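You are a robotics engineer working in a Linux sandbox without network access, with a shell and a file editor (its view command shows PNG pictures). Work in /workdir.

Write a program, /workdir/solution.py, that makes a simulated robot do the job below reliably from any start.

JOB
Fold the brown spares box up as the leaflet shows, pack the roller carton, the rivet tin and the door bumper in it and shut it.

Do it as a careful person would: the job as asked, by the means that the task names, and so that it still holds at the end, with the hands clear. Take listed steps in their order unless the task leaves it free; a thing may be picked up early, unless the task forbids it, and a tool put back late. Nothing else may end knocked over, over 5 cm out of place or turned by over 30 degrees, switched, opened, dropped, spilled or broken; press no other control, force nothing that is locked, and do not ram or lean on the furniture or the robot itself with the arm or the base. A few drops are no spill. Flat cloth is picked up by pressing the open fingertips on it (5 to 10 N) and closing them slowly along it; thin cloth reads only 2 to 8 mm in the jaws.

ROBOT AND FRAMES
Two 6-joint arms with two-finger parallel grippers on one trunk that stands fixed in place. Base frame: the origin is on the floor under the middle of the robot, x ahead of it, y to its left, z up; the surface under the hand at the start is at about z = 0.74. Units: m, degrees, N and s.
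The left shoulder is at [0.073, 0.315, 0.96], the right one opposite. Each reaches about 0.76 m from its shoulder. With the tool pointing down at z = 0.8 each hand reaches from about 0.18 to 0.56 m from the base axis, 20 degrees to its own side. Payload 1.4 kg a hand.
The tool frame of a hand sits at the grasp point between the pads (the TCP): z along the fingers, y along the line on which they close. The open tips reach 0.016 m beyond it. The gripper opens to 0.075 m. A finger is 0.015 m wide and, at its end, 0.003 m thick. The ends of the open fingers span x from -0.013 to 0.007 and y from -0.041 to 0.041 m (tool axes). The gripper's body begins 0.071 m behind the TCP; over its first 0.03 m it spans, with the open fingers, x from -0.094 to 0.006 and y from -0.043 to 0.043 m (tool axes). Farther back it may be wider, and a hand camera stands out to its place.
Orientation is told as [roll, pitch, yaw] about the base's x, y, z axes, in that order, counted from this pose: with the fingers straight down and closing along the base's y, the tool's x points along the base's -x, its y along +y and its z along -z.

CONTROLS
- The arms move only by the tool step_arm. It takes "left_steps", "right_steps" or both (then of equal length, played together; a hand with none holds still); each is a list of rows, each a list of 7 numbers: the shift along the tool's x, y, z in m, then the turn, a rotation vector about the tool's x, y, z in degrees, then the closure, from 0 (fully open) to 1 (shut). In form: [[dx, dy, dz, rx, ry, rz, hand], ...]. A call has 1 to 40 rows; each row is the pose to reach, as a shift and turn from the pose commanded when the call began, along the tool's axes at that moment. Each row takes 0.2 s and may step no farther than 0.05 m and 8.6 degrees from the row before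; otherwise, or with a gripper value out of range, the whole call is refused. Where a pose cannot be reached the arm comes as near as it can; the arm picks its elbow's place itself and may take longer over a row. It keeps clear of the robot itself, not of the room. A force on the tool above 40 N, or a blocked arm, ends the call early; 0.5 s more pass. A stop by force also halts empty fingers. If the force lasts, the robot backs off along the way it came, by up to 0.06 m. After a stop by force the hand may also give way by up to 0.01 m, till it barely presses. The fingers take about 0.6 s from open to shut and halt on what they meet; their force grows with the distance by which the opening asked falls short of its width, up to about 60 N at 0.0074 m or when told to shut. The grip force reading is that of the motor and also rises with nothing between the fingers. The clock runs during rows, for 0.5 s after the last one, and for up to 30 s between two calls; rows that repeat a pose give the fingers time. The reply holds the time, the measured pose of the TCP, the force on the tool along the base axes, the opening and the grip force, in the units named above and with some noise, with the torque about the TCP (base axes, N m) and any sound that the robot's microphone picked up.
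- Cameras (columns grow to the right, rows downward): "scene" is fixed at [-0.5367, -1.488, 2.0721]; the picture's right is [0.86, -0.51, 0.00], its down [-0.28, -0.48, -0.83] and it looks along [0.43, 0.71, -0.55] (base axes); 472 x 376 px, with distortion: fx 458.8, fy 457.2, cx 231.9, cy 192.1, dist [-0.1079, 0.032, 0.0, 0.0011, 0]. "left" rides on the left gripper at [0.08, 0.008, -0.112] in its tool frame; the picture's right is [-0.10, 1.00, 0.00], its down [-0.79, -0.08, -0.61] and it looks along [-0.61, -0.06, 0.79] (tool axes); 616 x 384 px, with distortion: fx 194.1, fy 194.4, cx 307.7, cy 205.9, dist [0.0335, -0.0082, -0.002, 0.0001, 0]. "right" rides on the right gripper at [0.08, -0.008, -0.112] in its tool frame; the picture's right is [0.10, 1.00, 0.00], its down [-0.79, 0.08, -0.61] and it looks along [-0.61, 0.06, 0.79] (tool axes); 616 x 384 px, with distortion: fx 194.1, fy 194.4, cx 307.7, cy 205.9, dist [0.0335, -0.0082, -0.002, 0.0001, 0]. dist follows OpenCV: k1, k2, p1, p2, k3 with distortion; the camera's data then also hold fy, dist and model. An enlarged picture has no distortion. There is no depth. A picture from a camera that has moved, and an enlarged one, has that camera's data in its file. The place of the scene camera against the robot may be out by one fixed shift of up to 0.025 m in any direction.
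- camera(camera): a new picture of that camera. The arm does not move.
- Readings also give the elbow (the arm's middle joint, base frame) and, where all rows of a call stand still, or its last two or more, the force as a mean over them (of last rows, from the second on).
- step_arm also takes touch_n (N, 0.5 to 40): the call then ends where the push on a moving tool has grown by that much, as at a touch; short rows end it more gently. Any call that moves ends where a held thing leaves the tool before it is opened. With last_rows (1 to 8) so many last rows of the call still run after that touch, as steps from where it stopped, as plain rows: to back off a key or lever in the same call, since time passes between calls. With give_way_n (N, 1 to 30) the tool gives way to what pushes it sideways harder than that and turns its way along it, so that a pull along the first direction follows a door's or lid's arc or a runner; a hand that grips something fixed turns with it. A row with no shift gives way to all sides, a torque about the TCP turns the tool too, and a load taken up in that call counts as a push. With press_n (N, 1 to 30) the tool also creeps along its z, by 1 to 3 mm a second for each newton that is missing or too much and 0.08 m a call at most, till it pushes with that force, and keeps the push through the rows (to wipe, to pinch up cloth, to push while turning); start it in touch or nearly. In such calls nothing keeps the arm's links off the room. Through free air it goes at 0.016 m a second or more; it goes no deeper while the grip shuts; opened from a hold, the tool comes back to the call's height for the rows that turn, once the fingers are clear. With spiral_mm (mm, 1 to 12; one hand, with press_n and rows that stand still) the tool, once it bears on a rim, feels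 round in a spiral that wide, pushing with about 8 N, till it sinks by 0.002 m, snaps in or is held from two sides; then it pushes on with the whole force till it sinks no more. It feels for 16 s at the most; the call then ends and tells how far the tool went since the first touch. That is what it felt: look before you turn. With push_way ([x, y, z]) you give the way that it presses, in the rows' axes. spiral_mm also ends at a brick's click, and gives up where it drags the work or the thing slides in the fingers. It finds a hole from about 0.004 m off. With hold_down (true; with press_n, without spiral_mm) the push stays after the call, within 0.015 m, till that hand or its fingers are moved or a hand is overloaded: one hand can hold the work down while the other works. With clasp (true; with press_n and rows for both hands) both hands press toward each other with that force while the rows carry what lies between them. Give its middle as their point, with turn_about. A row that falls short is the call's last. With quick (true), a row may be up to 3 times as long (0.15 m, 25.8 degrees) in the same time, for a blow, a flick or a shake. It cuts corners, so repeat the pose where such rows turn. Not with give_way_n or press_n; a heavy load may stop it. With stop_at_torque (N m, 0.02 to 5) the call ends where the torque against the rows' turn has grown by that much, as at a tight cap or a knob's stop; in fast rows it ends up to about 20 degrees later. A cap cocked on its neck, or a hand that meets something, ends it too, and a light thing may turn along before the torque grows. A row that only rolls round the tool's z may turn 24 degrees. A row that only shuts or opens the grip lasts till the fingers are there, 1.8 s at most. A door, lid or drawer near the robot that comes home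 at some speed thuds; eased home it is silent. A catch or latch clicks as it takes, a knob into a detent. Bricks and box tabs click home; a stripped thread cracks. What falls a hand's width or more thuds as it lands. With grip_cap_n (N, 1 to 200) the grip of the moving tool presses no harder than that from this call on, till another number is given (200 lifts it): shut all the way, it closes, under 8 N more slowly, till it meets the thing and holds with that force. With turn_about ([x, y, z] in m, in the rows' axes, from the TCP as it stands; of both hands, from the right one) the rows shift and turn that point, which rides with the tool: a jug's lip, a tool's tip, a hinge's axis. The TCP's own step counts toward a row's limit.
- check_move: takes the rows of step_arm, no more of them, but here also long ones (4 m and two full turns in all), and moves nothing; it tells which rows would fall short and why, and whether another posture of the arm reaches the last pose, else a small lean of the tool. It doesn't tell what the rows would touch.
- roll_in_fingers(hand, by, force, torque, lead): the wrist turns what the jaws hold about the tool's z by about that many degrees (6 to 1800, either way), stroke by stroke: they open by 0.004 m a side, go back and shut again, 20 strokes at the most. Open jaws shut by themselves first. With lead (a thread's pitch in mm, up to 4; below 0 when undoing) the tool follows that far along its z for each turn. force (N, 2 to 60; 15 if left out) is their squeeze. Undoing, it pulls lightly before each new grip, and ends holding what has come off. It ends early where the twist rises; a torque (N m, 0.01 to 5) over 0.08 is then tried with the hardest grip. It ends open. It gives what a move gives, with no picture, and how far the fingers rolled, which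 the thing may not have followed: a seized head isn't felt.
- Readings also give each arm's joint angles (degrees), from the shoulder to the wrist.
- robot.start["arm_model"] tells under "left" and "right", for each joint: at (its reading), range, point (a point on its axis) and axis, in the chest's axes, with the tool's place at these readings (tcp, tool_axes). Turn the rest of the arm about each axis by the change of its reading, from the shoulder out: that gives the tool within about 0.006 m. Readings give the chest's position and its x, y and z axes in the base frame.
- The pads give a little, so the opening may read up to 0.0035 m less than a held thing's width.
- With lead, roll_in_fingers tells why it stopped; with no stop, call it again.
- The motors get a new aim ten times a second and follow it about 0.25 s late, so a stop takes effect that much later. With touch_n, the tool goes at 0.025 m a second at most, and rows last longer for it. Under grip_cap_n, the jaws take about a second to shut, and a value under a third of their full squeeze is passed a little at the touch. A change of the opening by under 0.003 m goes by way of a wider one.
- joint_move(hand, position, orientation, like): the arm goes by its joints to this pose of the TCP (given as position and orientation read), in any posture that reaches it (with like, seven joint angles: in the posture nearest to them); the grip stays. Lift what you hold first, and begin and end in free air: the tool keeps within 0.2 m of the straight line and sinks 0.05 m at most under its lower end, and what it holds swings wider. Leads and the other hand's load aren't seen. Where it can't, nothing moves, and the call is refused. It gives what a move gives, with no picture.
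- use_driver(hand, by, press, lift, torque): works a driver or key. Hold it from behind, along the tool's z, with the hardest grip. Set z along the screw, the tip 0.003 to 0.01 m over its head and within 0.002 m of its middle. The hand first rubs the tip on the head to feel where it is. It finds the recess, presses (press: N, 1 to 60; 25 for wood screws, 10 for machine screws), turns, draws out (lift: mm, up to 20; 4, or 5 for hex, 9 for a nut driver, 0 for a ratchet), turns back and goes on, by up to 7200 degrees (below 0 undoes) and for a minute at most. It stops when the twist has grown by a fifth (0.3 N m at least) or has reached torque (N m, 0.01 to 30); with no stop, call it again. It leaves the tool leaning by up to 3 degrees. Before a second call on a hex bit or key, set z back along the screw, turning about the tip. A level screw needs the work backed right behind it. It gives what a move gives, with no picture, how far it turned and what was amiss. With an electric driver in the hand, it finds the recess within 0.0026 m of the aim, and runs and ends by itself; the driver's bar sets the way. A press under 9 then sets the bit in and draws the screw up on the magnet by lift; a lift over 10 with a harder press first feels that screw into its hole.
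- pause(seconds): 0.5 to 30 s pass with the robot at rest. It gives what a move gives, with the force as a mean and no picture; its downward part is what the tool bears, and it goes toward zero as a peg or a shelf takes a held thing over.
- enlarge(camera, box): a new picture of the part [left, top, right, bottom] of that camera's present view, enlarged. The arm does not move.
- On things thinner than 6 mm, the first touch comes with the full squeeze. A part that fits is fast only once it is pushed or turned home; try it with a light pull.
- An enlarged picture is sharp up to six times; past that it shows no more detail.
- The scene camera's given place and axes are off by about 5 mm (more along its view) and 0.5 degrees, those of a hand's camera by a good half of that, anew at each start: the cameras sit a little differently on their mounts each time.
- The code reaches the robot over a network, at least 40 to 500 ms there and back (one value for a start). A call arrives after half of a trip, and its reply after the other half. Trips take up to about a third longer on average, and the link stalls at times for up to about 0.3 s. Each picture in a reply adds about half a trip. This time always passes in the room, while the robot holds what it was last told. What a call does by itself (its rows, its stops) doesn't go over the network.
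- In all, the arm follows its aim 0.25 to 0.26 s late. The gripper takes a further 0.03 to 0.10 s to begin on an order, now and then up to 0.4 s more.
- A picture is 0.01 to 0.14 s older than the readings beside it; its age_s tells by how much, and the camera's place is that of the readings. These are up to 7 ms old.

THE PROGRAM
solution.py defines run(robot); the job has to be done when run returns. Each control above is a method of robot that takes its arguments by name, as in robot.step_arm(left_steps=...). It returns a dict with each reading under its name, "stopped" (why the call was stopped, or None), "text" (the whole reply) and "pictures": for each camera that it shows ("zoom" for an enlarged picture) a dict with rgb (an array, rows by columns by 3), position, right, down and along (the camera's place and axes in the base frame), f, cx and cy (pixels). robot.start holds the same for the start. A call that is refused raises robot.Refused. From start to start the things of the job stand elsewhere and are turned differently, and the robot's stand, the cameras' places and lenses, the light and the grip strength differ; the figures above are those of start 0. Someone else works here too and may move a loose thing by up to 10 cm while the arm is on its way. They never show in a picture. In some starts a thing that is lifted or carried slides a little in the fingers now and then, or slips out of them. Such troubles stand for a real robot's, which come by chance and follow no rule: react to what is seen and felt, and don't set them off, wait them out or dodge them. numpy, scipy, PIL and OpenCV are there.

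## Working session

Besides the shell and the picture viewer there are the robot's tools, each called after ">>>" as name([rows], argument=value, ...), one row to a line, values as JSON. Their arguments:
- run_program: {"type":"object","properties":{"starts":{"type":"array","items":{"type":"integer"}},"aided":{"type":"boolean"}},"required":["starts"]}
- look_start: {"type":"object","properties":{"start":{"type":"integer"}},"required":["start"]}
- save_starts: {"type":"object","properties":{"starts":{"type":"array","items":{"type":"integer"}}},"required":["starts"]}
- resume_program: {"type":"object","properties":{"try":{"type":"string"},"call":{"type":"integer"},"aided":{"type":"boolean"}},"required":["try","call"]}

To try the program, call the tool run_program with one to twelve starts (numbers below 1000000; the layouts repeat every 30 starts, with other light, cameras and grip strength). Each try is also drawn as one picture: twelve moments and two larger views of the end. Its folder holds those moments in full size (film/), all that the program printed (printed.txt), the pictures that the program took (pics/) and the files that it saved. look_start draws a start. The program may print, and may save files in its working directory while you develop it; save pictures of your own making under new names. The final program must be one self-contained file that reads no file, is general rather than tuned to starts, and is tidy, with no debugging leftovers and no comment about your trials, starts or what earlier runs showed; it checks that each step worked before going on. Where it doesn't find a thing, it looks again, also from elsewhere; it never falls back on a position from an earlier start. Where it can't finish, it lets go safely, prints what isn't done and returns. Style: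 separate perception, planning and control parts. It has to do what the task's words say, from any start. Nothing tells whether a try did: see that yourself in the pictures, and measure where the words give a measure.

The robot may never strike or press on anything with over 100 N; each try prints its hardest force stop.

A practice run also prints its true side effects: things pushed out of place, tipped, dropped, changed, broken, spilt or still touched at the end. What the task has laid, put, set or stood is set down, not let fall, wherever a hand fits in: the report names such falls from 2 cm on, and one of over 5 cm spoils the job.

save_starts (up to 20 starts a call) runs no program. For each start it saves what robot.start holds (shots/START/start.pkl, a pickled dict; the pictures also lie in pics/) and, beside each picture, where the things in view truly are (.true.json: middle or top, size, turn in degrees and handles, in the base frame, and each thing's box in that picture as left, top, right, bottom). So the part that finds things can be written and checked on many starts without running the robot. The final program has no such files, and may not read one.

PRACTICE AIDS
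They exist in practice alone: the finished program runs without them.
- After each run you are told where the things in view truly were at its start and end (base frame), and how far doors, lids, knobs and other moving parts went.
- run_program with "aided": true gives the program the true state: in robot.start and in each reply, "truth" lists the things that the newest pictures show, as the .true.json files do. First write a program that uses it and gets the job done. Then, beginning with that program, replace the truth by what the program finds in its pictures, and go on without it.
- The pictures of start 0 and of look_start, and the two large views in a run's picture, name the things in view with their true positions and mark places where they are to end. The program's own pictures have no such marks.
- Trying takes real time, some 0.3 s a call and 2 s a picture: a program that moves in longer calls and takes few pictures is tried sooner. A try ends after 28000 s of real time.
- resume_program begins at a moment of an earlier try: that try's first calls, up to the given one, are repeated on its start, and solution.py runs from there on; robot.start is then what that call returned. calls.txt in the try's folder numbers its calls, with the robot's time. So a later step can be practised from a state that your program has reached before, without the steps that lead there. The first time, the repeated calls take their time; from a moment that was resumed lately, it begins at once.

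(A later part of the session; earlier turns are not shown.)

```bash
cd /workdir && cat src/e_control.py && cat dev.py
```

```text
from d_moves import *  # build: drop
import re
from contextlib import suppress

# ======================================================================================
# Control
# ======================================================================================

ROW = 0.2
ROWS_A_CALL = 40
FULL_SQUEEZE = 200
SLIDING_FRICTION = 0.5
CUT_SHORT = r".*(?:out of reach|commanded pose is now).*"


class Arm:
    """Turns true tool poses into rows for one arm, and keeps track of what it was told."""

    def __init__(self, hand, world, reading):
        self.hand, self.world = hand, world
        self.queue = []
        self.closure = 0.0
        self.squeeze = self.told_squeeze = FULL_SQUEEZE
        self.read(reading)
        self.restart()

    def read(self, reading):
        turn = Rotation.from_euler("xyz", reading[self.hand + "_orientation"], degrees=True)
        self.reading = pose(reading[self.hand + "_position"], turn.as_matrix() @ DOWN)
        self.joints = backward(self.hand, self.reading)
        self.opening = reading[self.hand + "_opening"]

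    def restart(self):
        """Take up the command from where the arm stands."""
        self.told, self.aim_joints, self.lead = self.reading, self.joints, np.zeros(6)
        self.push = np.zeros(3)
        self.queue.clear()

    @property
    def strain(self):
        """How far a load holds each joint off its aim."""
        return backward(self.hand, self.told) - self.lead * JOINT_FRICTION - self.joints

    @property
    def links(self):
        """The joint angles behind the gears, which give under a load."""
        return self.joints - self.strain * GEAR_GIVE

    @property
    def exerted(self):
        softness = tip_jacobian(self.hand, self.joints) / JOINT_STIFFNESS[:, None]
        return np.linalg.lstsq(softness, self.strain, rcond=None)[0]

    @property
    def tool(self):
        return self.world.tool(self.hand, self.links)

    @property
    def lag(self):
        """From the fingertips to where they are meant to be."""
        return apply(self.aim, TIP) - apply(self.tool, TIP)

    @property
    def aim(self):
        return self.world.tool(self.hand, self.aim_joints)

    def confirm(self, tolerance, complaint):
        """Make sure that the fingertips have got to where they are meant to be."""
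        self.world.lagged(self, complaint)  # build: drop
        if np.linalg.norm(self.lag) > tolerance:
            raise Trouble(complaint)

    def _add(self, joints):
        if joint_margin(joints) < -3:
            raise Trouble(f"the {self.hand} arm cannot reach that far")
        self.lead = np.clip(self.lead + (joints - self.aim_joints) / 0.12, -1, 1)
        self.aim_joints = joints
        led = pushing(self.hand, joints, self.push) + self.lead * JOINT_FRICTION
        led = np.clip(led, *(JOINT_LIMITS + [0.5, -0.5]).T)
        last, target = self.queue[-1][0] if self.queue else self.told, forward(self.hand, led)
        count = self._rows(last, target, 0.048, 8.3)
        self.queue += [(blend(last, target, (i + 1) / count), self.closure, self.push)
                       for i in range(count)]

    @staticmethod
    def _rows(a, b, shift, turn):
        change = inverse(a) @ b
        return max(1, int(np.ceil(max(np.linalg.norm(change[:3, 3]) / shift,
                                      np.linalg.norm(rotvec(change)) / turn))))

    def line(self, tool, speed=0.15, push=(0, 0, 0)):
        """Go straight to a pose; push is the force that the tips are to exert there."""
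        start, old, new = self.aim, self.push, np.asarray(push, float)
        count = self._rows(start, pose((new - old) * 2 * MM) @ tool, speed * ROW, 7.0)
        for i in range(count):
            self.push = old + (new - old) * (i + 1) / count
            self._add(self.world.joints_for(self.hand, blend(start, tool, (i + 1) / count)))
        return self

    def swing(self, joints):
        """Go by the joints, through free air."""
        start = self.aim_joints
        count = int(np.abs(joints - start).max() / 7) + 1
        for i in range(count):
            self._add(start + (joints - start) * (i + 1) / count)
        return self

    def follow(self, steps):
        for step in steps:
            self.open(step.opening).line(step.tool, step.speed, step.push).wait(round(step.dwell / ROW))
        return self

    def lift(self, height, way=Z):
        """Stop pushing, then draw back."""
        return self.line(self.aim, 0.1).line(pose(unit(way) * height) @ self.aim, 0.1)

    def catch_up(self):
        """Push a little more or less, so that the fingertips get to where they are meant to be."""
        way = unit(self.push)
        return self.line(self.aim, 0.03, self.push + way * np.clip(250 * self.lag @ way, -1, 1))

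    def brace(self, worker, weight):
        """Keep bearing down, and meet the other hand's queued sideways push row by row."""
        for _, _, push in worker.queue[len(self.queue):]:
            self.push = np.append(-0.3 * push[:2], -weight)
            self._add(self.aim_joints)
        return self

    def wait(self, rows=1):
        for _ in range(rows):
            self._add(self.aim_joints)
        return self

    def open(self, width):
        self.closure = float(np.clip(1 - width / FULL_OPENING, 0, 1))
        return self

    def rows(self, count):
        """The next rows of the queue; the last one is repeated if there are too few."""
        self.queue += self.queue[-1:] * (count - len(self.queue))
        changes = [(inverse(self.told) @ target, closure) for target, closure, _ in self.queue[:count]]
        return [[*map(float, change[:3, 3]), *map(float, rotvec(change)), closure]
                for change, closure in changes]

    def played(self, count):
        self.told, self.queue = self.queue[count - 1][0], self.queue[count:]


class Mirror:
    """The robot with left and right exchanged, in its controls, its readings and its pictures."""

    FLIP = np.array([1, -1, 1])

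    def __init__(self, robot):
        self.robot, self.Refused = robot, robot.Refused
        self.start = self._readings(robot.pause(seconds=0.5))

    def _readings(self, reply):
        signs = {"_position": self.FLIP, "_orientation": -self.FLIP, "_opening": 1}
        return {**reply, **{other_hand(hand) + key: np.multiply(reply[hand + key], sign)
                            for hand in HANDS for key, sign in signs.items()}}

    def step_arm(self, **arguments):
        signs = [*self.FLIP, *-self.FLIP, 1]
        steps = {other_hand(hand) + "_steps": np.multiply(arguments.pop(hand + "_steps"), signs).tolist()
                 for hand in HANDS if hand + "_steps" in arguments}
        return self._readings(self.robot.step_arm(**steps, **arguments))

    def joint_move(self, hand, position, orientation):
        return self._readings(self.robot.joint_move(hand=other_hand(hand), position=(self.FLIP * position).tolist(),
                                                    orientation=(-self.FLIP * orientation).tolist()))

    def camera(self, camera):
        real = self.robot.camera(camera=other_hand(camera))["pictures"][other_hand(camera)]
        rgb = np.asarray(real["rgb"])[:, ::-1]
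        picture = {**real, **{key: self.FLIP * real[key] for key in ("position", "down", "along")},
                   "right": -self.FLIP * real["right"], "rgb": rgb, "cx": rgb.shape[1] - 1 - real["cx"],
                   "dist": np.multiply(real["dist"], [1, 1, 1, -1, 1])}
        return {"pictures": {camera: picture}}


class Rig:
    """The robot: plays what the arms have queued and takes pictures."""

    def __init__(self, robot, world):
        self.robot, self.world = robot, world
        self.arms = {hand: Arm(hand, world, robot.start) for hand in HANDS}
        self.text = ""

    def use_mirror(self):
        """From now on work in the mirror image of the room."""
        flip = pose(rotation=np.diag(Mirror.FLIP))
        told = {other_hand(hand): flip @ arm.told @ flip for hand, arm in self.arms.items()}
        self.robot = Mirror(self.robot)
        for hand, arm in self.arms.items():
            arm.read(self.robot.start)
            arm.restart()
            arm.told = told[hand]

    def follow(self, **steps):
        """Queue steps in the box's frame. Two hands keep in step with each other."""
        for pair in zip(*steps.values()):
            arms = [self.arms[hand].follow([step.within(self.world.box)]) for hand, step in zip(steps, pair)]
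            for arm in arms:
                arm.wait(max(len(other.queue) for other in arms) - len(arm.queue))
        return self

    def play(self, carrying=False):
        self.text = ""
        while any(arm.queue for arm in self.arms.values()):
            busy = [arm for arm in self.arms.values() if arm.queue]
            count = min(ROWS_A_CALL, max(len(arm.queue) for arm in busy))
            arguments = {arm.hand + "_steps": arm.rows(count) for arm in busy}
            if any(arm.squeeze != arm.told_squeeze for arm in busy):
                arguments["grip_cap_n"] = min(arm.squeeze for arm in busy)
                for arm in busy:
                    arm.squeeze = arm.told_squeeze = arguments["grip_cap_n"]
            reply = self._call("step_arm", **arguments)
            why = reply["stopped"] or "".join(re.findall(CUT_SHORT, reply["text"]))
            if why and (carrying or "left the tool" not in why):
                for arm in self.arms.values():
                    arm.restart()
                self.retell()
                raise Trouble(f"a move was cut short ({why})")
            for arm in busy:
                arm.played(min(map(int, re.findall(r"row (\d+)", why) + [count])))
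            if why:
                print("   resumed after", why)  # build: drop
                self.retell()

    def retell(self):
        """Make sure that the arms' commands are the ones on record. A stop resets both."""
        def tell(arm):
            turn = Rotation.from_matrix(arm.told[:3, :3] @ DOWN).as_euler("xyz", degrees=True)
            return self._call("joint_move", hand=arm.hand, position=arm.told[:3, 3].tolist(),
                              orientation=turn.tolist())

        pressing_first = sorted(self.arms.values(), key=lambda arm: arm.push[2])
        for _ in range(5):
            if not any(tell(arm)["stopped"] for arm in pressing_first):
                return

    def _call(self, control, **arguments):
        try:
            reply = getattr(self.robot, control)(**arguments)
        except self.robot.Refused as refusal:
            raise Trouble(f"{control} was refused ({refusal})") from refusal
        self.text += reply["text"]
        for arm in self.arms.values():
            arm.read(reply)
        return reply

    def travel(self, **steps):
        """Take one hand or both through free air to the poses of these steps."""
        goals = [(hand, self.world.joints_for(hand, step.tool), step.opening)
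                 for hand, step in steps.items()]
        orders = list(itertools.permutations(goals))
        if len(goals) == 2:
            orders += [((b[0], REST[b[0]], b[2]), a, b) for a, b in orders]
        for order in orders:
            ways = self._ways(order)
            if ways:
                for (hand, goal, opening), way in zip(order, ways):
                    arm = self.arms[hand]
                    arm.squeeze = FULL_SQUEEZE
                    if opening < arm.opening - 3 * MM:
                        arm.open(opening).wait(2)
                        self.play()
                    if np.abs(goal - arm.aim_joints).max() > 0.5 or opening > arm.opening + 3 * MM:
                        for joints in way:
                            arm.open(opening).swing(joints)
                        self.play()
                    if np.abs(arm.strain).max() > 2:
                        print("   strain", arm.strain)  # build: drop
                        self.retell()
                return
        raise Trouble("there is no free way for the hands")

    def _ways(self, order):
        state = {hand: (arm.aim_joints, arm.opening, arm.push) for hand, arm in self.arms.items()}
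        ways = []
        for hand, goal, opening in order:
            start = state.pop(hand)[0]
            (other, stance), = state.items()
            last = len(ways) == len(order) - 1
            ways.append(find_way(self.world, hand, start, goal, opening,
                                 Posture(self.world, other, *stance), -4 * MM if last else 12 * MM))
            if ways[-1] is None:
                return None
            state[hand] = (goal, opening, np.zeros(3))
        return ways

    def stand_by(self, **moves):
        """Take the hands to the beginnings of these moves, and out of the way if they have none."""
        self.travel(**{hand: moves[hand][0][0].within(self.world.box) if hand in moves
                       else Step(self.world.tool(hand, REST[hand]), FULL_OPENING)
                       for hand in sorted(HANDS, key=moves.__contains__)})

    def get_ready(self, *jobs):
        moves = choose_moves(self.world, *jobs)
        self.stand_by(**{job.hand: move for job, move in zip(jobs, moves)})
        return moves

    def slide(self, start, goal):
        """With both hands bearing down on the box, slide it over the table."""
        def tips():
            return [apply(arm.tool, TIP) * [1, 1, 0] for arm in self.arms.values()]

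        def span(a, b):
            return pose((a + b) / 2, rot(Z * heading(b - a)))

        def to_go(tool):
            return apply(goal @ tool, TIP) - apply(self.world.box @ tool, TIP)

        held = {arm: inverse(start) @ arm.aim for arm in self.arms.values()}
        grip, (shift, turn) = inverse(span(*tips())) @ start, difference(start, goal)
        for arm, tool in held.items():
            arm.line(arm.aim, 0.02, arm.push - SLIDING_FRICTION * arm.push[2] * unit(to_go(tool)))
        for share in np.linspace(0, 1, int(max(shift / (7 * MM), turn / 2)) + 2)[1:]:
            for arm, tool in held.items():
                arm.line(blend(start, goal, share) @ tool, push=arm.push)
        for rounds_left in (2, 1, 0):
            self.play()
            self.world.place_box(span(*tips()) @ grip)
            if rounds_left and max(np.linalg.norm(to_go(tool)) for tool in held.values()) > 4 * MM:
                for arm, tool in held.items():
                    arm.line(arm.aim, 0.01, arm.push + np.clip(220 * to_go(tool), -2.5, 2.5))

    def set_down(self, arm):
        """Lower what a hand holds until it rests on something."""
        with suppress(Trouble):
            while arm.opening > 15 * MM and arm.aim[2, 3] > TABLE_Z + 20 * MM and arm.exerted[2] > -4:
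                arm.line(pose(-8 * MM * Z) @ arm.aim, 0.02)
                self.play(carrying=True)

    def let_go(self):
        """Open the fingers a little and draw the hands back from whatever they touch."""
        for arm in sorted(self.arms.values(), key=lambda arm: -arm.tool[2, 3]):
            for way in (Z - arm.tool[:3, 2], Z, -arm.tool[:3, 2]):
                with suppress(Trouble):
                    arm.queue.clear()
                    if arm.tool[2, 3] < TABLE_Z + 0.2:
                        arm.open(arm.opening + 15 * MM).line(arm.aim).wait(4).lift(0.08, way)
                        self.play()
                    break

    def view(self, hand):
        picture = self.robot.camera(camera=hand)["pictures"][hand]
        arms = {arm.hand: (arm.links, arm.opening) for arm in self.arms.values()}
        return View(picture, hand, arms, self.world.cast[hand])
"""development harness: runs src/ with logging against the truth"""
import os
os.environ.setdefault('OMP_NUM_THREADS','1');os.environ.setdefault('OPENBLAS_NUM_THREADS','1')
import sys,pickle,time,traceback
sys.path[:0]=['/workdir','/workdir/src']
from f_task import *
import f_task,c_world
cv2.setNumThreads(1)
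np.set_printoptions(precision=1,suppress=True,linewidth=170)
TN={'lid flap':'flap','inner wall':'inner','wall top':'top','front wall':'front','back wall':'back','lid':'lid'}
for w,t in(('left','+'),('right','-')):
    TN.update({w+' side':'side'+t,w+' lid wing':'wing'+t,w+' front ear':'front ear'+t,w+' back ear':'back ear'+t})
def true_state(truth,old=None):
    T={t['name'][17:]:t for t in truth if t['name'].startswith('brown')}
    A=dict(old or {});A.update({TN[k]:t['now'] for k,t in T.items() if k in TN});F=fold(A)
    def known(n):
        p=PANELS[n].parent
        return p=='floor' or (any(TN.get(k)==p for k in T) and known(p))
    a=[apply(F[TN[k]],PANELS[TN[k]].pivot) for k in T if k in TN and known(TN[k])];b=[T[k]['pivot'] for k in T if k in TN and known(TN[k])]
    if '' in T:a.append([0,0,0]);b.append(T['']['centre'])
    if len(a)<2:return None,A
    a=np.array(a)[:,:2]@[1,1j];b=np.array(b)[:,:2]@[1,1j]
    w=((b-b.mean())*np.conj(a-a.mean())).sum();w/=abs(w);c=b.mean()-w*a.mean()
    return pose([c.real,c.imag,.74],rot(Z*np.degrees(np.angle(w)))),A
def log(*a): print(*a,file=open('log.txt','a'))
def ints(v): return ' '.join(str(int(round(x))) for x in v)
World.lagged=lambda w,a,c:log('  lag',c[:12],ints(a.lag*1000))
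class Enough(Exception):pass
class Spy:
    def __init__(s,robot):
        s.robot=robot;s.start=s.last=robot.start;s.Refused=robot.Refused;s.n=s.pics=0;s.count={};s.A={};s.T=None;s.things={};s.gauge=np.eye(4);s.clock=0;s.peek()
    flipped=False
    def peek(s):
        if s.flipped:s.last=dict(s.last,truth=[{**t,**{k:np.multiply(t[k],[1,-1,1]) for k in('pivot','centre') if k in t},'yaw':-t.get('yaw',0),'name':t['name'].replace('left','@').replace('right','left').replace('@','right')} for t in s.last.get('truth',[])])
        B,s.A=true_state(s.last.get('truth',[]),s.A);s.clock=s.last.get('clock',s.clock)
        if B is not None:s.T=B
        s.things.update({t['name']:t for t in s.last.get('truth',[])})
    def mark(s,what):
        s.count[what]=s.count.get(what,0)+1
        if s.count[what]>s.tries+{'sli':12,'lif':3,'mov':2,'rai':1,'pac':1}.get(what[:3],0):raise Enough(what)
        log(f'# {what} {s.n} t{s.clock:.0f}')
    def err(s):
        if s.T is None:return ''
        D=inverse(s.gauge@s.T)@s.rig.world.box;return f'box {ints(s.T[:2,3]*1000)} {heading(s.T[:,0]):.0f} err {ints(D[:2,3]*1000)} {heading(D[:,0]):.1f}'
    def bad(s,names=()):
        a=s.rig.world.angles;return ' '.join(f'{n}={a[n]:.0f}/{s.A.get(n,-1):.0f}' for n in CREASES if n in names or abs(a[n]-s.A.get(n,a[n]))>5)
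    def sighted(s,thing,best):
        t=s.things.get(thing.name);F=inverse(s.gauge)@best.frame
        log(f'   {thing.name} {ints(F[:2,3]*1000)} ov {best.overlap:.2f} sh {best.shown:.2f}{"*"*(best.size is not thing.rests[0])}',t and f'err {ints((F[:2,3]-t["centre"][:2])*1000)} {0 if thing.is_round else wrap(heading(F[:,0])-t.get("yaw",0),180):.0f} z {t["centre"][2]}')
    def __getattr__(s,n):
        def f(**k):
            s.last=getattr(s.robot,n)(**k);s.n+=1;s.pics+=n=='camera';s.peek()
            if n!='camera':
                open('texts.txt','a').write(f'--- {s.n} {n} {s.last.get("stopped")}\n'+s.last['text']+'\n')
                for l in s.last['text'].splitlines():
                    if any(w in l for w in('click','thud','heard','sound')):log('  <<',l[:120],'>>')
            return s.last
        return f
def instrument(spy):
    rig=spy.rig;w=rig.world;observe=World.observe;fit=f_task.fit_box;call=Rig._call;view=Rig.view
    def mirror(robot):
        m=Mirror(robot.robot);robot.robot=m;robot.flipped=True;robot.start=robot.last=m.start;robot.n+=1;robot.things={};robot.T=None;robot.peek();return robot
    sys.modules['e_control'].Mirror=mirror;mirror.FLIP=Mirror.FLIP
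    def view2(s,hand):
        v=view(s,hand);v.number=spy.n;v.flipped=spy.flipped
        rgb=v.rgb;v.rgb=None;pickle.dump((v,spy.T,spy.A,spy.things,spy.gauge,w),open(f'views/{v.number}{hand[0]*(not v.number)}.pkl','wb'));v.rgb=rgb
        return v
    def observe2(s,v,g=None):
        before=inverse(s.box)@s.tool(v.hand,v.joints);q=observe(s,v,g)
        log(f'   pic {v.number} {v.hand[0]} {q or 0:.2f}/{len(s.last[1])} d {ints((inverse(s.box)@s.tool(v.hand,v.joints)-before)[:3,3]*1000)}');return q
    def fit2(world,views,creases,spread=0.):
        pickle.dump((w,[v.number for v in views],creases,spread,spy.T,spy.A,spy.gauge),open(f'views/fit{spy.n}.pkl','wb'))
        ok=fit(world,views,creases,spread);log('  fit',ok,spy.err(),spy.bad(creases));return ok
    def call2(s,control,**k):
        r=call(s,control,**k)
        if spy.T is not None:
            B=inverse(spy.gauge@spy.T);keep={a:a.told for a in s.arms.values()}
            for h,a in s.arms.items():
                if h+'_steps' in k:a.told=a.queue[len(k[h+'_steps'])-1][0]
            print(spy.n,*[f'{h[0]} {ints(apply(B@a.tool,TIP)*1000)} op {a.opening*1000:.0f} ln {np.degrees(np.arcsin(-(B@a.tool)[1,2])):.0f} |' for h,a in s.arms.items() if h+'_steps' in k],spy.err(),'|',ints([spy.A.get(n,0) for n in CREASES]),r['stopped'] or '',file=open('trace.txt','a'))
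            for a in keep:a.told=keep[a]
        return r
    World.observe,f_task.fit_box,Rig._call,Rig.view=observe2,fit2,call2,view2
    f_task.print=lambda *a:(print(*a),log('!!',*a))
def go(robot,load=None,until=99,script=None,tries=1,chunk=40):
    import e_control;e_control.ROWS_A_CALL=chunk
    os.makedirs('views',exist_ok=True);spy=Spy(robot);rig=spy.rig=Rig(spy,World(things_to_pack()));first=0;spy.tries=tries
    if load:
        rig.world,rig.arms,pinched,first,state=pickle.load(open(f'/workdir/runs/{load}.pkl','rb'));spy.__dict__.update(state);rig.world.__dict__.setdefault('cast',dict.fromkeys(HANDS,1))
    if spy.flipped:spy.robot=Mirror(robot);spy.n+=1
    todo=stages(rig);folder=todo[-1][1].__self__;instrument(spy)
    if load:folder.pinched=pinched
    if script:return script(rig,folder,spy)
    try:
        for k,(name,f) in list(enumerate(todo))[first:until]:
            pickle.dump((rig.world,rig.arms,folder.pinched,k,{n:spy.__dict__[n] for n in('n','pics','A','T','things','gauge','flipped') if n in spy.__dict__}),open(f's{k}.pkl','wb'))
            log(f'## s{k} call {spy.n} cpu {time.process_time():.0f}');f()
            if k==0:
                r=rig.world.room;log('room',ints(np.array([r.near,r.far,r.foot,r.right,r.left,*r.span])*1000))
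                if spy.T is not None:spy.gauge=rig.world.box@inverse(spy.T);log('gauge',(rig.world.box-spy.T)[:3,3]*1000,rotvec(spy.gauge))
        print('finished',spy.clock,spy.bad(CREASES))
    except (Trouble,Enough) as t:
        f_task.print('STOPPED at',k,name,t);rig.let_go()
    with suppress(Trouble):rig.stand_by()
def load_view(run,n):
    from PIL import Image
    v,*rest=pickle.load(open(f'/workdir/runs/{run}/views/{n}.pkl','rb'))
    d=f'/workdir/runs/{run}/';ns=sorted(int(f[:-4]) for f in os.listdir(d+'views') if f[:-4].isdigit());fs=sorted(f for f in os.listdir(d+'pics') if f.endswith('png') and f[:3]!='000')
    v.file=d+'pics/'+(fs[ns.index(v.number)-len(ns)] if v.number else f'000_{v.hand}.png')
    v.rgb=cv2.GaussianBlur(np.asarray(Image.open(v.file).convert('RGB'),np.float32)[:,::-1 if getattr(v,'flipped',run.endswith('t18')) else 1],(0,0),.7)/getattr(rest[-1],'cast',{v.hand:1})[v.hand];return v,*rest
def tips(rig,spy,hand):
    a=rig.arms[hand];T=inverse(spy.gauge@spy.T)@a.tool
    return ' '.join(str(apply(T,TIP+Y*s*a.opening/2)*1000) for s in(-1,1))+f' op {a.opening*1000:.1f} g {spy.last[hand+"_grip_force"]} F {a.exerted}'
```

>>> run_program(starts=[1,3,6,12,18,2,4,7,8,11,13,15], aided=true)

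```text
start 1: the program ran to its end; ended at 852 s after 310 calls; force stops 0; side effects: none; picture: runs/073_start1/film.png
truly, at the start (base frame, m): brown spares box middle [0.411, -0.002, 0.741], turned 161.0 degrees; roller carton middle [0.349, 0.299, 0.751], turned -126.0 degrees; brown spares box inside top [0.411, -0.004, 0.743], turned 161.0 degrees; rivet tin middle [0.454, 0.375, 0.75], turned 134.0 degrees; door bumper middle [0.462, -0.346, 0.75], turned -88.0 degrees; brown spares box right front ear middle [0.333, 0.133, 0.741], turned to -0.0 degrees (shut 90.0, open 0.0); brown spares box inner wall middle [0.464, 0.152, 0.741], turned to -0.0 degrees (shut 90.0, open 0.0); brown spares box wall top middle [0.455, 0.124, 0.741], turned to -0.0 degrees (shut 90.0, open 0.0); brown spares box front wall middle [0.445, 0.096, 0.741], turned to -0.0 degrees (shut 90.0, open 0.0); brown spares box right side middle [0.299, 0.037, 0.741], turned to -0.0 degrees (shut 90.0, open 0.0); brown spares box right back ear middle [0.266, -0.06, 0.741], turned to 0.0 degrees (shut 90.0, open 0.0); brown spares box right lid wing middle [0.243, -0.16, 0.741], turned to 0.0 degrees (shut 90.0, open 0.0); brown spares box back wall middle [0.377, -0.1, 0.741], turned to -0.0 degrees (shut 90.0, open 0.0); brown spares box lid middle [0.345, -0.192, 0.741], turned to -0.0 degrees (shut 90.0, open 0.0); brown spares box left front ear middle [0.556, 0.056, 0.741], turned to -0.0 degrees (shut 90.0, open 0.0); brown spares box lid flap middle [0.315, -0.281, 0.741], turned to 0.0 degrees (shut 90.0, open 0.0)
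truly, at the end (base frame, m): brown spares box middle [0.381, 0.082, 0.742], turned -178.0 degrees; roller carton middle [0.349, 0.299, 0.751], turned -126.0 degrees; brown spares box inside top [0.381, 0.081, 0.743], turned -178.0 degrees; rivet tin middle [0.454, 0.375, 0.75], turned 134.0 degrees; door bumper middle [0.455, 0.26, 0.75], turned -88.0 degrees; brown spares box wall top middle [0.379, 0.156, 0.795], turned to 80.5 degrees (shut 90.0, open 0.0); brown spares box front wall middle [0.379, 0.159, 0.768], turned to 89.5 degrees (shut 90.0, open 0.0); brown spares box inner wall middle [0.379, 0.152, 0.77], turned to 98.7 degrees (shut 90.0, open 0.0); brown spares box lid flap middle [0.39, -0.212, 0.742], turned to 0.4 degrees (shut 90.0, open 0.0); brown spares box right lid wing middle [0.288, -0.125, 0.757], turned to 51.7 degrees (shut 90.0, open 0.0); brown spares box lid middle [0.387, -0.119, 0.741], turned to 0.0 degrees (shut 90.0, open 0.0); brown spares box right side middle [0.289, 0.08, 0.768], turned to 88.7 degrees (shut 90.0, open 0.0); brown spares box left lid wing middle [0.473, -0.119, 0.762], turned to 93.6 degrees (shut 90.0, open 0.0); brown spares box left side middle [0.473, 0.085, 0.768], turned to 88.7 degrees (shut 90.0, open 0.0); brown spares box right back ear middle [0.321, 0.006, 0.769], turned to 87.4 degrees (shut 90.0, open 0.0); brown spares box back wall middle [0.384, -0.021, 0.742], turned to -0.1 degrees (shut 90.0, open 0.0)
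truly, parts that move: brown spares box right front ear turns from 90 (shut) to 0 (open) degrees: -0 at the start, -3 to 134.5 on the way, 89.6 at the end; brown spares box inner wall turns from 90 (shut) to 0 (open) degrees: -0 at the start, -0 to 101.3 on the way, 98.7 at the end; brown spares box wall top turns from 90 (shut) to 0 (open) degrees: -0 at the start, -0 to 97.1 on the way, 80.5 at the end; brown spares box front wall turns from 90 (shut) to 0 (open) degrees: -0 at the start, -0.2 to 94.6 on the way, 89.5 at the end; brown spares box right side turns from 90 (shut) to 0 (open) degrees: -0 at the start, -0 to 136 on the way, 88.7 at the end; brown spares box right back ear turns from 90 (shut) to 0 (open) degrees: 0 at the start, -2.9 to 150.9 on the way, 87.4 at the end; brown spares box right lid wing turns from 90 (shut) to 0 (open) degrees: 0 at the start, 0 to 91.8 on the way, 51.7 at the end; brown spares box back wall turns from 90 (shut) to 0 (open) degrees: -0 at the start, -1.3 to 0.1 on the way, -0.1 at the end
STOPPED at 11 fold the lid's wings and flap folding the wing-

start 3: the program ran to its end; ended at 804 s after 323 calls; force stops 0; side effects: none; picture: runs/073_start3/film.png
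truly, at the start (base frame, m): brown spares box middle [0.413, 0.033, 0.741], turned 161.0 degrees; roller carton middle [0.375, 0.374, 0.751], turned -55.0 degrees; brown spares box inside top [0.412, 0.032, 0.743], turned 161.0 degrees; rivet tin middle [0.466, 0.381, 0.75], turned -113.0 degrees; door bumper middle [0.359, -0.356, 0.75], turned -88.0 degrees; brown spares box right back ear middle [0.268, -0.026, 0.741], turned to 0.0 degrees (shut 90.0, open 0.0); brown spares box right lid wing middle [0.245, -0.126, 0.741], turned to 0.0 degrees (shut 90.0, open 0.0); brown spares box right front ear middle [0.334, 0.168, 0.741], turned to -0.0 degrees (shut 90.0, open 0.0); brown spares box back wall middle [0.379, -0.065, 0.741], turned to -0.0 degrees (shut 90.0, open 0.0); brown spares box lid middle [0.348, -0.157, 0.741], turned to -0.0 degrees (shut 90.0, open 0.0); brown spares box right side middle [0.301, 0.071, 0.741], turned to 0.0 degrees (shut 90.0, open 0.0); brown spares box inner wall middle [0.465, 0.187, 0.741], turned to -0.0 degrees (shut 90.0, open 0.0); brown spares box wall top middle [0.456, 0.159, 0.741], turned to -0.0 degrees (shut 90.0, open 0.0); brown spares box lid flap middle [0.317, -0.246, 0.741], turned to 0.0 degrees (shut 90.0, open 0.0); brown spares box front wall middle [0.446, 0.131, 0.741], turned to -0.0 degrees (shut 90.0, open 0.0); brown spares box left lid wing middle [0.448, -0.195, 0.741], turned to 0.0 degrees (shut 90.0, open 0.0)
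truly, at the end (base frame, m): brown spares box middle [0.382, 0.074, 0.742], turned -180.0 degrees; roller carton middle [0.375, 0.374, 0.751], turned -55.0 degrees; brown spares box inside top [0.382, 0.072, 0.743], turned -180.0 degrees; rivet tin middle [0.466, 0.381, 0.75], turned -113.0 degrees; door bumper middle [0.451, 0.28, 0.75], turned -180.0 degrees; brown spares box wall top middle [0.381, 0.147, 0.795], turned to 79.6 degrees (shut 90.0, open 0.0); brown spares box lid flap middle [0.384, -0.221, 0.742], turned to 0.4 degrees (shut 90.0, open 0.0); brown spares box front wall middle [0.381, 0.15, 0.768], turned to 89.6 degrees (shut 90.0, open 0.0); brown spares box inner wall middle [0.381, 0.143, 0.77], turned to 99.5 degrees (shut 90.0, open 0.0); brown spares box right lid wing middle [0.294, -0.132, 0.762], turned to 84.8 degrees (shut 90.0, open 0.0); brown spares box left front ear middle [0.444, 0.147, 0.769], turned to 89.6 degrees (shut 90.0, open 0.0); brown spares box lid middle [0.383, -0.128, 0.741], turned to 0.1 degrees (shut 90.0, open 0.0); brown spares box left lid wing middle [0.469, -0.13, 0.762], turned to 92.6 degrees (shut 90.0, open 0.0); brown spares box right side middle [0.29, 0.073, 0.768], turned to 88.7 degrees (shut 90.0, open 0.0); brown spares box left side middle [0.474, 0.074, 0.768], turned to 88.7 degrees (shut 90.0, open 0.0); brown spares box back wall middle [0.383, -0.03, 0.742], turned to -0.1 degrees (shut 90.0, open 0.0)
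truly, parts that move: brown spares box right back ear turns from 90 (shut) to 0 (open) degrees: 0 at the start, -1 to 151.1 on the way, 86.5 at the end; brown spares box right lid wing turns from 90 (shut) to 0 (open) degrees: 0 at the start, 0 to 143.3 on the way, 84.8 at the end; brown spares box right front ear turns from 90 (shut) to 0 (open) degrees: -0 at the start, -1 to 134.8 on the way, 89.6 at the end; brown spares box back wall turns from 90 (shut) to 0 (open) degrees: -0 at the start, -1.7 to 0.2 on the way, -0.1 at the end; brown spares box lid turns from 90 (shut) to 0 (open) degrees: -0 at the start, -0.1 to 1.3 on the way, 0.1 at the end; brown spares box right side turns from 90 (shut) to 0 (open) degrees: 0 at the start, 0 to 134.7 on the way, 88.7 at the end; brown spares box inner wall turns from 90 (shut) to 0 (open) degrees: -0 at the start, -0 to 107.8 on the way, 99.5 at the end; brown spares box wall top turns from 90 (shut) to 0 (open) degrees: -0 at the start, -0 to 97.3 on the way, 79.6 at the end
   strain [-0.   1.5 -2.6  1.7 -0.2 -0.1]
folding the wing+: joint_move was refused (it found no way there; nothing moved)
STOPPED at 11 fold the lid's wings and flap folding the wing-

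start 6: the program ran to its end; ended at 722 s after 308 calls; force stops 0; side effects: none; picture: runs/073_start6/film.png
truly, at the start (base frame, m): brown spares box middle [0.34, 0.038, 0.741], turned -178.0 degrees; roller carton middle [0.311, 0.293, 0.751], turned 121.0 degrees; brown spares box inside top [0.34, 0.036, 0.743], turned -178.0 degrees; rivet tin middle [0.497, 0.269, 0.75], turned -47.0 degrees; door bumper middle [0.457, -0.359, 0.75], turned -63.0 degrees; brown spares box wall top middle [0.336, 0.171, 0.741], turned to -0.0 degrees (shut 90.0, open 0.0); brown spares box inner wall middle [0.335, 0.2, 0.741], turned to -0.0 degrees (shut 90.0, open 0.0); brown spares box back wall middle [0.344, -0.065, 0.741], turned to -0.0 degrees (shut 90.0, open 0.0); brown spares box front wall middle [0.337, 0.141, 0.741], turned to -0.0 degrees (shut 90.0, open 0.0); brown spares box lid middle [0.347, -0.163, 0.741], turned to 0.0 degrees (shut 90.0, open 0.0); brown spares box right back ear middle [0.226, -0.068, 0.741], turned to 0.0 degrees (shut 90.0, open 0.0); brown spares box right lid wing middle [0.24, -0.17, 0.741], turned to 0.0 degrees (shut 90.0, open 0.0); brown spares box left front ear middle [0.455, 0.144, 0.741], turned to -0.0 degrees (shut 90.0, open 0.0); brown spares box right front ear middle [0.219, 0.137, 0.741], turned to -0.0 degrees (shut 90.0, open 0.0); brown spares box left back ear middle [0.462, -0.061, 0.741], turned to 0.0 degrees (shut 90.0, open 0.0); brown spares box left lid wing middle [0.454, -0.163, 0.741], turned to 0.0 degrees (shut 90.0, open 0.0)
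truly, at the end (base frame, m): brown spares box middle [0.384, 0.071, 0.742], turned -180.0 degrees; roller carton middle [0.311, 0.293, 0.751], turned 121.0 degrees; brown spares box inside top [0.384, 0.069, 0.743], turned -180.0 degrees; rivet tin middle [0.497, 0.269, 0.75], turned -47.0 degrees; door bumper middle [0.422, 0.354, 0.75], turned 89.0 degrees; brown spares box wall top middle [0.383, 0.144, 0.795], turned to 81.5 degrees (shut 90.0, open 0.0); brown spares box lid flap middle [0.385, -0.224, 0.742], turned to 0.4 degrees (shut 90.0, open 0.0); brown spares box front wall middle [0.383, 0.147, 0.768], turned to 89.5 degrees (shut 90.0, open 0.0); brown spares box inner wall middle [0.383, 0.14, 0.769], turned to 97.7 degrees (shut 90.0, open 0.0); brown spares box right lid wing middle [0.285, -0.134, 0.758], turned to 52.9 degrees (shut 90.0, open 0.0); brown spares box lid middle [0.384, -0.131, 0.741], turned to 0.0 degrees (shut 90.0, open 0.0); brown spares box left lid wing middle [0.471, -0.134, 0.762], turned to 91.0 degrees (shut 90.0, open 0.0); brown spares box right side middle [0.291, 0.07, 0.768], turned to 88.8 degrees (shut 90.0, open 0.0); brown spares box left side middle [0.476, 0.071, 0.768], turned to 88.8 degrees (shut 90.0, open 0.0); brown spares box back wall middle [0.384, -0.033, 0.742], turned to -0.1 degrees (shut 90.0, open 0.0); brown spares box right back ear middle [0.321, -0.004, 0.769], turned to 87.2 degrees (shut 90.0, open 0.0)
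truly, parts that move: brown spares box wall top turns from 90 (shut) to 0 (open) degrees: -0 at the start, -0 to 97 on the way, 81.5 at the end; brown spares box inner wall turns from 90 (shut) to 0 (open) degrees: -0 at the start, -0 to 101.5 on the way, 97.7 at the end; brown spares box back wall turns from 90 (shut) to 0 (open) degrees: -0 at the start, -1.6 to 0.2 on the way, -0.1 at the end; brown spares box front wall turns from 90 (shut) to 0 (open) degrees: -0 at the start, -0.2 to 94.7 on the way, 89.5 at the end; brown spares box lid turns from 90 (shut) to 0 (open) degrees: 0 at the start, -0.2 to 1.4 on the way, 0 at the end; brown spares box right back ear turns from 90 (shut) to 0 (open) degrees: 0 at the start, -1.4 to 151.1 on the way, 87.2 at the end; brown spares box right lid wing turns from 90 (shut) to 0 (open) degrees: 0 at the start, 0 to 92.6 on the way, 52.9 at the end; brown spares box left front ear turns from 90 (shut) to 0 (open) degrees: -0 at the start, -3.1 to 134 on the way, 89.6 at the end
STOPPED at 11 fold the lid's wings and flap folding the wing-

start 12: the program ran to its end; ended at 959 s after 330 calls; force stops 0; side effects: none; picture: runs/073_start12/film.png
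truly, at the start (base frame, m): brown spares box middle [0.361, -0.073, 0.741], turned 170.0 degrees; roller carton middle [0.36, 0.181, 0.751], turned 108.0 degrees; brown spares box inside top [0.36, -0.075, 0.743], turned 170.0 degrees; rivet tin middle [0.487, 0.273, 0.75], turned -133.0 degrees; door bumper middle [0.521, -0.501, 0.75], turned 173.0 degrees; brown spares box right front ear middle [0.263, 0.049, 0.741], turned to -0.0 degrees (shut 90.0, open 0.0); brown spares box wall top middle [0.385, 0.058, 0.741], turned to -0.0 degrees (shut 90.0, open 0.0); brown spares box inner wall middle [0.39, 0.087, 0.741], turned to -0.0 degrees (shut 90.0, open 0.0); brown spares box front wall middle [0.379, 0.029, 0.741], turned to -0.0 degrees (shut 90.0, open 0.0); brown spares box back wall middle [0.342, -0.175, 0.741], turned to -0.0 degrees (shut 90.0, open 0.0); brown spares box right back ear middle [0.226, -0.153, 0.741], turned to 0.0 degrees (shut 90.0, open 0.0); brown spares box right side middle [0.244, -0.052, 0.741], turned to 0.0 degrees (shut 90.0, open 0.0); brown spares box lid middle [0.325, -0.271, 0.741], turned to 0.0 degrees (shut 90.0, open 0.0); brown spares box right lid wing middle [0.219, -0.255, 0.741], turned to 0.0 degrees (shut 90.0, open 0.0); brown spares box left front ear middle [0.495, 0.007, 0.741], turned to -0.0 degrees (shut 90.0, open 0.0); brown spares box left back ear middle [0.458, -0.195, 0.741], turned to 0.0 degrees (shut 90.0, open 0.0)
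truly, at the end (base frame, m): brown spares box middle [0.365, 0.079, 0.742], turned -177.0 degrees; roller carton middle [0.372, 0.277, 0.751], turned -178.0 degrees; brown spares box inside top [0.365, 0.077, 0.743], turned -177.0 degrees; rivet tin middle [0.487, 0.273, 0.75], turned -133.0 degrees; door bumper middle [0.264, 0.263, 0.75], turned -89.0 degrees; brown spares box wall top middle [0.361, 0.152, 0.795], turned to 81.1 degrees (shut 90.0, open 0.0); brown spares box front wall middle [0.361, 0.155, 0.768], turned to 89.5 degrees (shut 90.0, open 0.0); brown spares box lid flap middle [0.38, -0.216, 0.742], turned to 0.4 degrees (shut 90.0, open 0.0); brown spares box inner wall middle [0.362, 0.148, 0.769], turned to 98.0 degrees (shut 90.0, open 0.0); brown spares box right lid wing middle [0.276, -0.131, 0.757], turned to 52.0 degrees (shut 90.0, open 0.0); brown spares box lid middle [0.376, -0.122, 0.741], turned to 0.1 degrees (shut 90.0, open 0.0); brown spares box left lid wing middle [0.461, -0.121, 0.762], turned to 95.7 degrees (shut 90.0, open 0.0); brown spares box right side middle [0.273, 0.074, 0.768], turned to 88.8 degrees (shut 90.0, open 0.0); brown spares box left side middle [0.457, 0.083, 0.768], turned to 88.8 degrees (shut 90.0, open 0.0); leaflet middle [0.616, -0.132, 0.885], turned -90.0 degrees; brown spares box right back ear middle [0.306, 0.001, 0.769], turned to 87.5 degrees (shut 90.0, open 0.0)
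truly, parts that move: brown spares box right front ear turns from 90 (shut) to 0 (open) degrees: -0 at the start, -2.7 to 134.2 on the way, 89.6 at the end; brown spares box wall top turns from 90 (shut) to 0 (open) degrees: -0 at the start, -0 to 97.4 on the way, 81.1 at the end; brown spares box inner wall turns from 90 (shut) to 0 (open) degrees: -0 at the start, -0 to 106.7 on the way, 98 at the end; brown spares box front wall turns from 90 (shut) to 0 (open) degrees: -0 at the start, -0.2 to 94.6 on the way, 89.5 at the end; brown spares box back wall turns from 90 (shut) to 0 (open) degrees: -0 at the start, -2.5 to 0.1 on the way, -0.1 at the end; brown spares box right back ear turns from 90 (shut) to 0 (open) degrees: 0 at the start, -2.7 to 151.1 on the way, 87.5 at the end; brown spares box right side turns from 90 (shut) to 0 (open) degrees: 0 at the start, 0 to 135.8 on the way, 88.8 at the end; brown spares box lid turns from 90 (shut) to 0 (open) degrees: 0 at the start, -0.2 to 1.9 on the way, 0.1 at the end
moving the door bumper aside: no hand can take it
STOPPED at 11 fold the lid's wings and flap folding the wing-

start 18: the program ran to its end; ended at 790 s after 323 calls; force stops 0; side effects: none; picture: runs/073_start18/film.png
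truly, at the start (base frame, m): brown spares box middle [0.423, -0.131, 0.741], turned -22.0 degrees; roller carton middle [0.364, 0.248, 0.751], turned -15.0 degrees; brown spares box inside top [0.424, -0.13, 0.743], turned -22.0 degrees; rivet tin middle [0.495, 0.286, 0.75], turned -4.0 degrees; door bumper middle [0.376, -0.396, 0.75], turned -160.0 degrees; brown spares box left lid wing middle [0.401, 0.099, 0.741], turned to 0.0 degrees (shut 90.0, open 0.0); brown spares box left back ear middle [0.353, 0.008, 0.741], turned to 0.0 degrees (shut 90.0, open 0.0); brown spares box left front ear middle [0.275, -0.181, 0.741], turned to -0.0 degrees (shut 90.0, open 0.0); brown spares box left side middle [0.314, -0.086, 0.741], turned to -0.0 degrees (shut 90.0, open 0.0); brown spares box front wall middle [0.384, -0.227, 0.741], turned to -0.0 degrees (shut 90.0, open 0.0); brown spares box wall top middle [0.373, -0.254, 0.741], turned to -0.0 degrees (shut 90.0, open 0.0); brown spares box inner wall middle [0.362, -0.282, 0.741], turned to -0.0 degrees (shut 90.0, open 0.0); brown spares box lid middle [0.499, 0.055, 0.741], turned to 0.0 degrees (shut 90.0, open 0.0); brown spares box back wall middle [0.462, -0.036, 0.741], turned to -0.0 degrees (shut 90.0, open 0.0); brown spares box lid flap middle [0.535, 0.142, 0.741], turned to 0.0 degrees (shut 90.0, open 0.0); brown spares box right front ear middle [0.494, -0.271, 0.741], turned to -0.0 degrees (shut 90.0, open 0.0)
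truly, at the end (base frame, m): brown spares box middle [0.384, -0.073, 0.742], turned -1.0 degrees; roller carton middle [0.48, -0.397, 0.751], turned 91.0 degrees; brown spares box inside top [0.384, -0.072, 0.743], turned -1.0 degrees; rivet tin middle [0.321, -0.339, 0.75], turned -22.0 degrees; door bumper middle [0.376, -0.396, 0.75], turned -160.0 degrees; brown spares box wall top middle [0.383, -0.147, 0.795], turned to 80.2 degrees (shut 90.0, open 0.0); brown spares box lid flap middle [0.387, 0.221, 0.742], turned to 0.4 degrees (shut 90.0, open 0.0); brown spares box left front ear middle [0.32, -0.146, 0.769], turned to 89.6 degrees (shut 90.0, open 0.0); brown spares box front wall middle [0.383, -0.15, 0.768], turned to 89.5 degrees (shut 90.0, open 0.0); brown spares box inner wall middle [0.383, -0.143, 0.77], turned to 98.9 degrees (shut 90.0, open 0.0); brown spares box left lid wing middle [0.297, 0.132, 0.762], turned to 85.9 degrees (shut 90.0, open 0.0); brown spares box lid middle [0.386, 0.128, 0.741], turned to 0.1 degrees (shut 90.0, open 0.0); brown spares box right lid wing middle [0.472, 0.13, 0.762], turned to 91.1 degrees (shut 90.0, open 0.0); brown spares box left side middle [0.291, -0.072, 0.768], turned to 88.7 degrees (shut 90.0, open 0.0); brown spares box right side middle [0.476, -0.074, 0.768], turned to 88.7 degrees (shut 90.0, open 0.0); brown spares box back wall middle [0.385, 0.03, 0.742], turned to -0.1 degrees (shut 90.0, open 0.0)
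truly, parts that move: brown spares box left lid wing turns from 90 (shut) to 0 (open) degrees: 0 at the start, 0 to 145.4 on the way, 85.9 at the end; brown spares box left back ear turns from 90 (shut) to 0 (open) degrees: 0 at the start, -1 to 151.1 on the way, 86.7 at the end; brown spares box left front ear turns from 90 (shut) to 0 (open) degrees: -0 at the start, -1 to 134.5 on the way, 89.6 at the end; brown spares box left side turns from 90 (shut) to 0 (open) degrees: -0 at the start, -0 to 134.7 on the way, 88.7 at the end; brown spares box front wall turns from 90 (shut) to 0 (open) degrees: -0 at the start, -0.3 to 95.3 on the way, 89.5 at the end; brown spares box wall top turns from 90 (shut) to 0 (open) degrees: -0 at the start, -0 to 97.2 on the way, 80.2 at the end; brown spares box inner wall turns from 90 (shut) to 0 (open) degrees: -0 at the start, -0 to 103 on the way, 98.9 at the end; brown spares box lid turns from 90 (shut) to 0 (open) degrees: 0 at the start, -0.1 to 0.7 on the way, 0.1 at the end
STOPPED at 11 fold the lid's wings and flap folding the wing-

start 2: the program ran to its end; ended at 170 s after 74 calls; force stops 0; side effects: none; picture: runs/073_start2/film.png
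truly, at the start (base frame, m): brown spares box middle [0.444, -0.064, 0.741], turned 172.0 degrees; roller carton middle [0.407, 0.222, 0.751], turned -109.0 degrees; brown spares box inside top [0.444, -0.066, 0.743], turned 172.0 degrees; rivet tin middle [0.665, 0.037, 0.75], turned 44.0 degrees; door bumper middle [0.418, -0.616, 0.75], turned 154.0 degrees; brown spares box right lid wing middle [0.309, -0.251, 0.741], turned to 0.0 degrees (shut 90.0, open 0.0); brown spares box right back ear middle [0.312, -0.149, 0.741], turned to 0.0 degrees (shut 90.0, open 0.0); brown spares box lid middle [0.415, -0.263, 0.741], turned to 0.0 degrees (shut 90.0, open 0.0); brown spares box back wall middle [0.429, -0.166, 0.741], turned to -0.0 degrees (shut 90.0, open 0.0); brown spares box right front ear middle [0.341, 0.054, 0.741], turned to -0.0 degrees (shut 90.0, open 0.0); brown spares box lid flap middle [0.402, -0.356, 0.741], turned to 0.0 degrees (shut 90.0, open 0.0); brown spares box right side middle [0.327, -0.047, 0.741], turned to 0.0 degrees (shut 90.0, open 0.0); brown spares box left lid wing middle [0.521, -0.282, 0.741], turned to 0.0 degrees (shut 90.0, open 0.0); brown spares box left back ear middle [0.546, -0.182, 0.741], turned to 0.0 degrees (shut 90.0, open 0.0); brown spares box front wall middle [0.458, 0.038, 0.741], turned to -0.0 degrees (shut 90.0, open 0.0); brown spares box wall top middle [0.463, 0.068, 0.741], turned to -0.0 degrees (shut 90.0, open 0.0)
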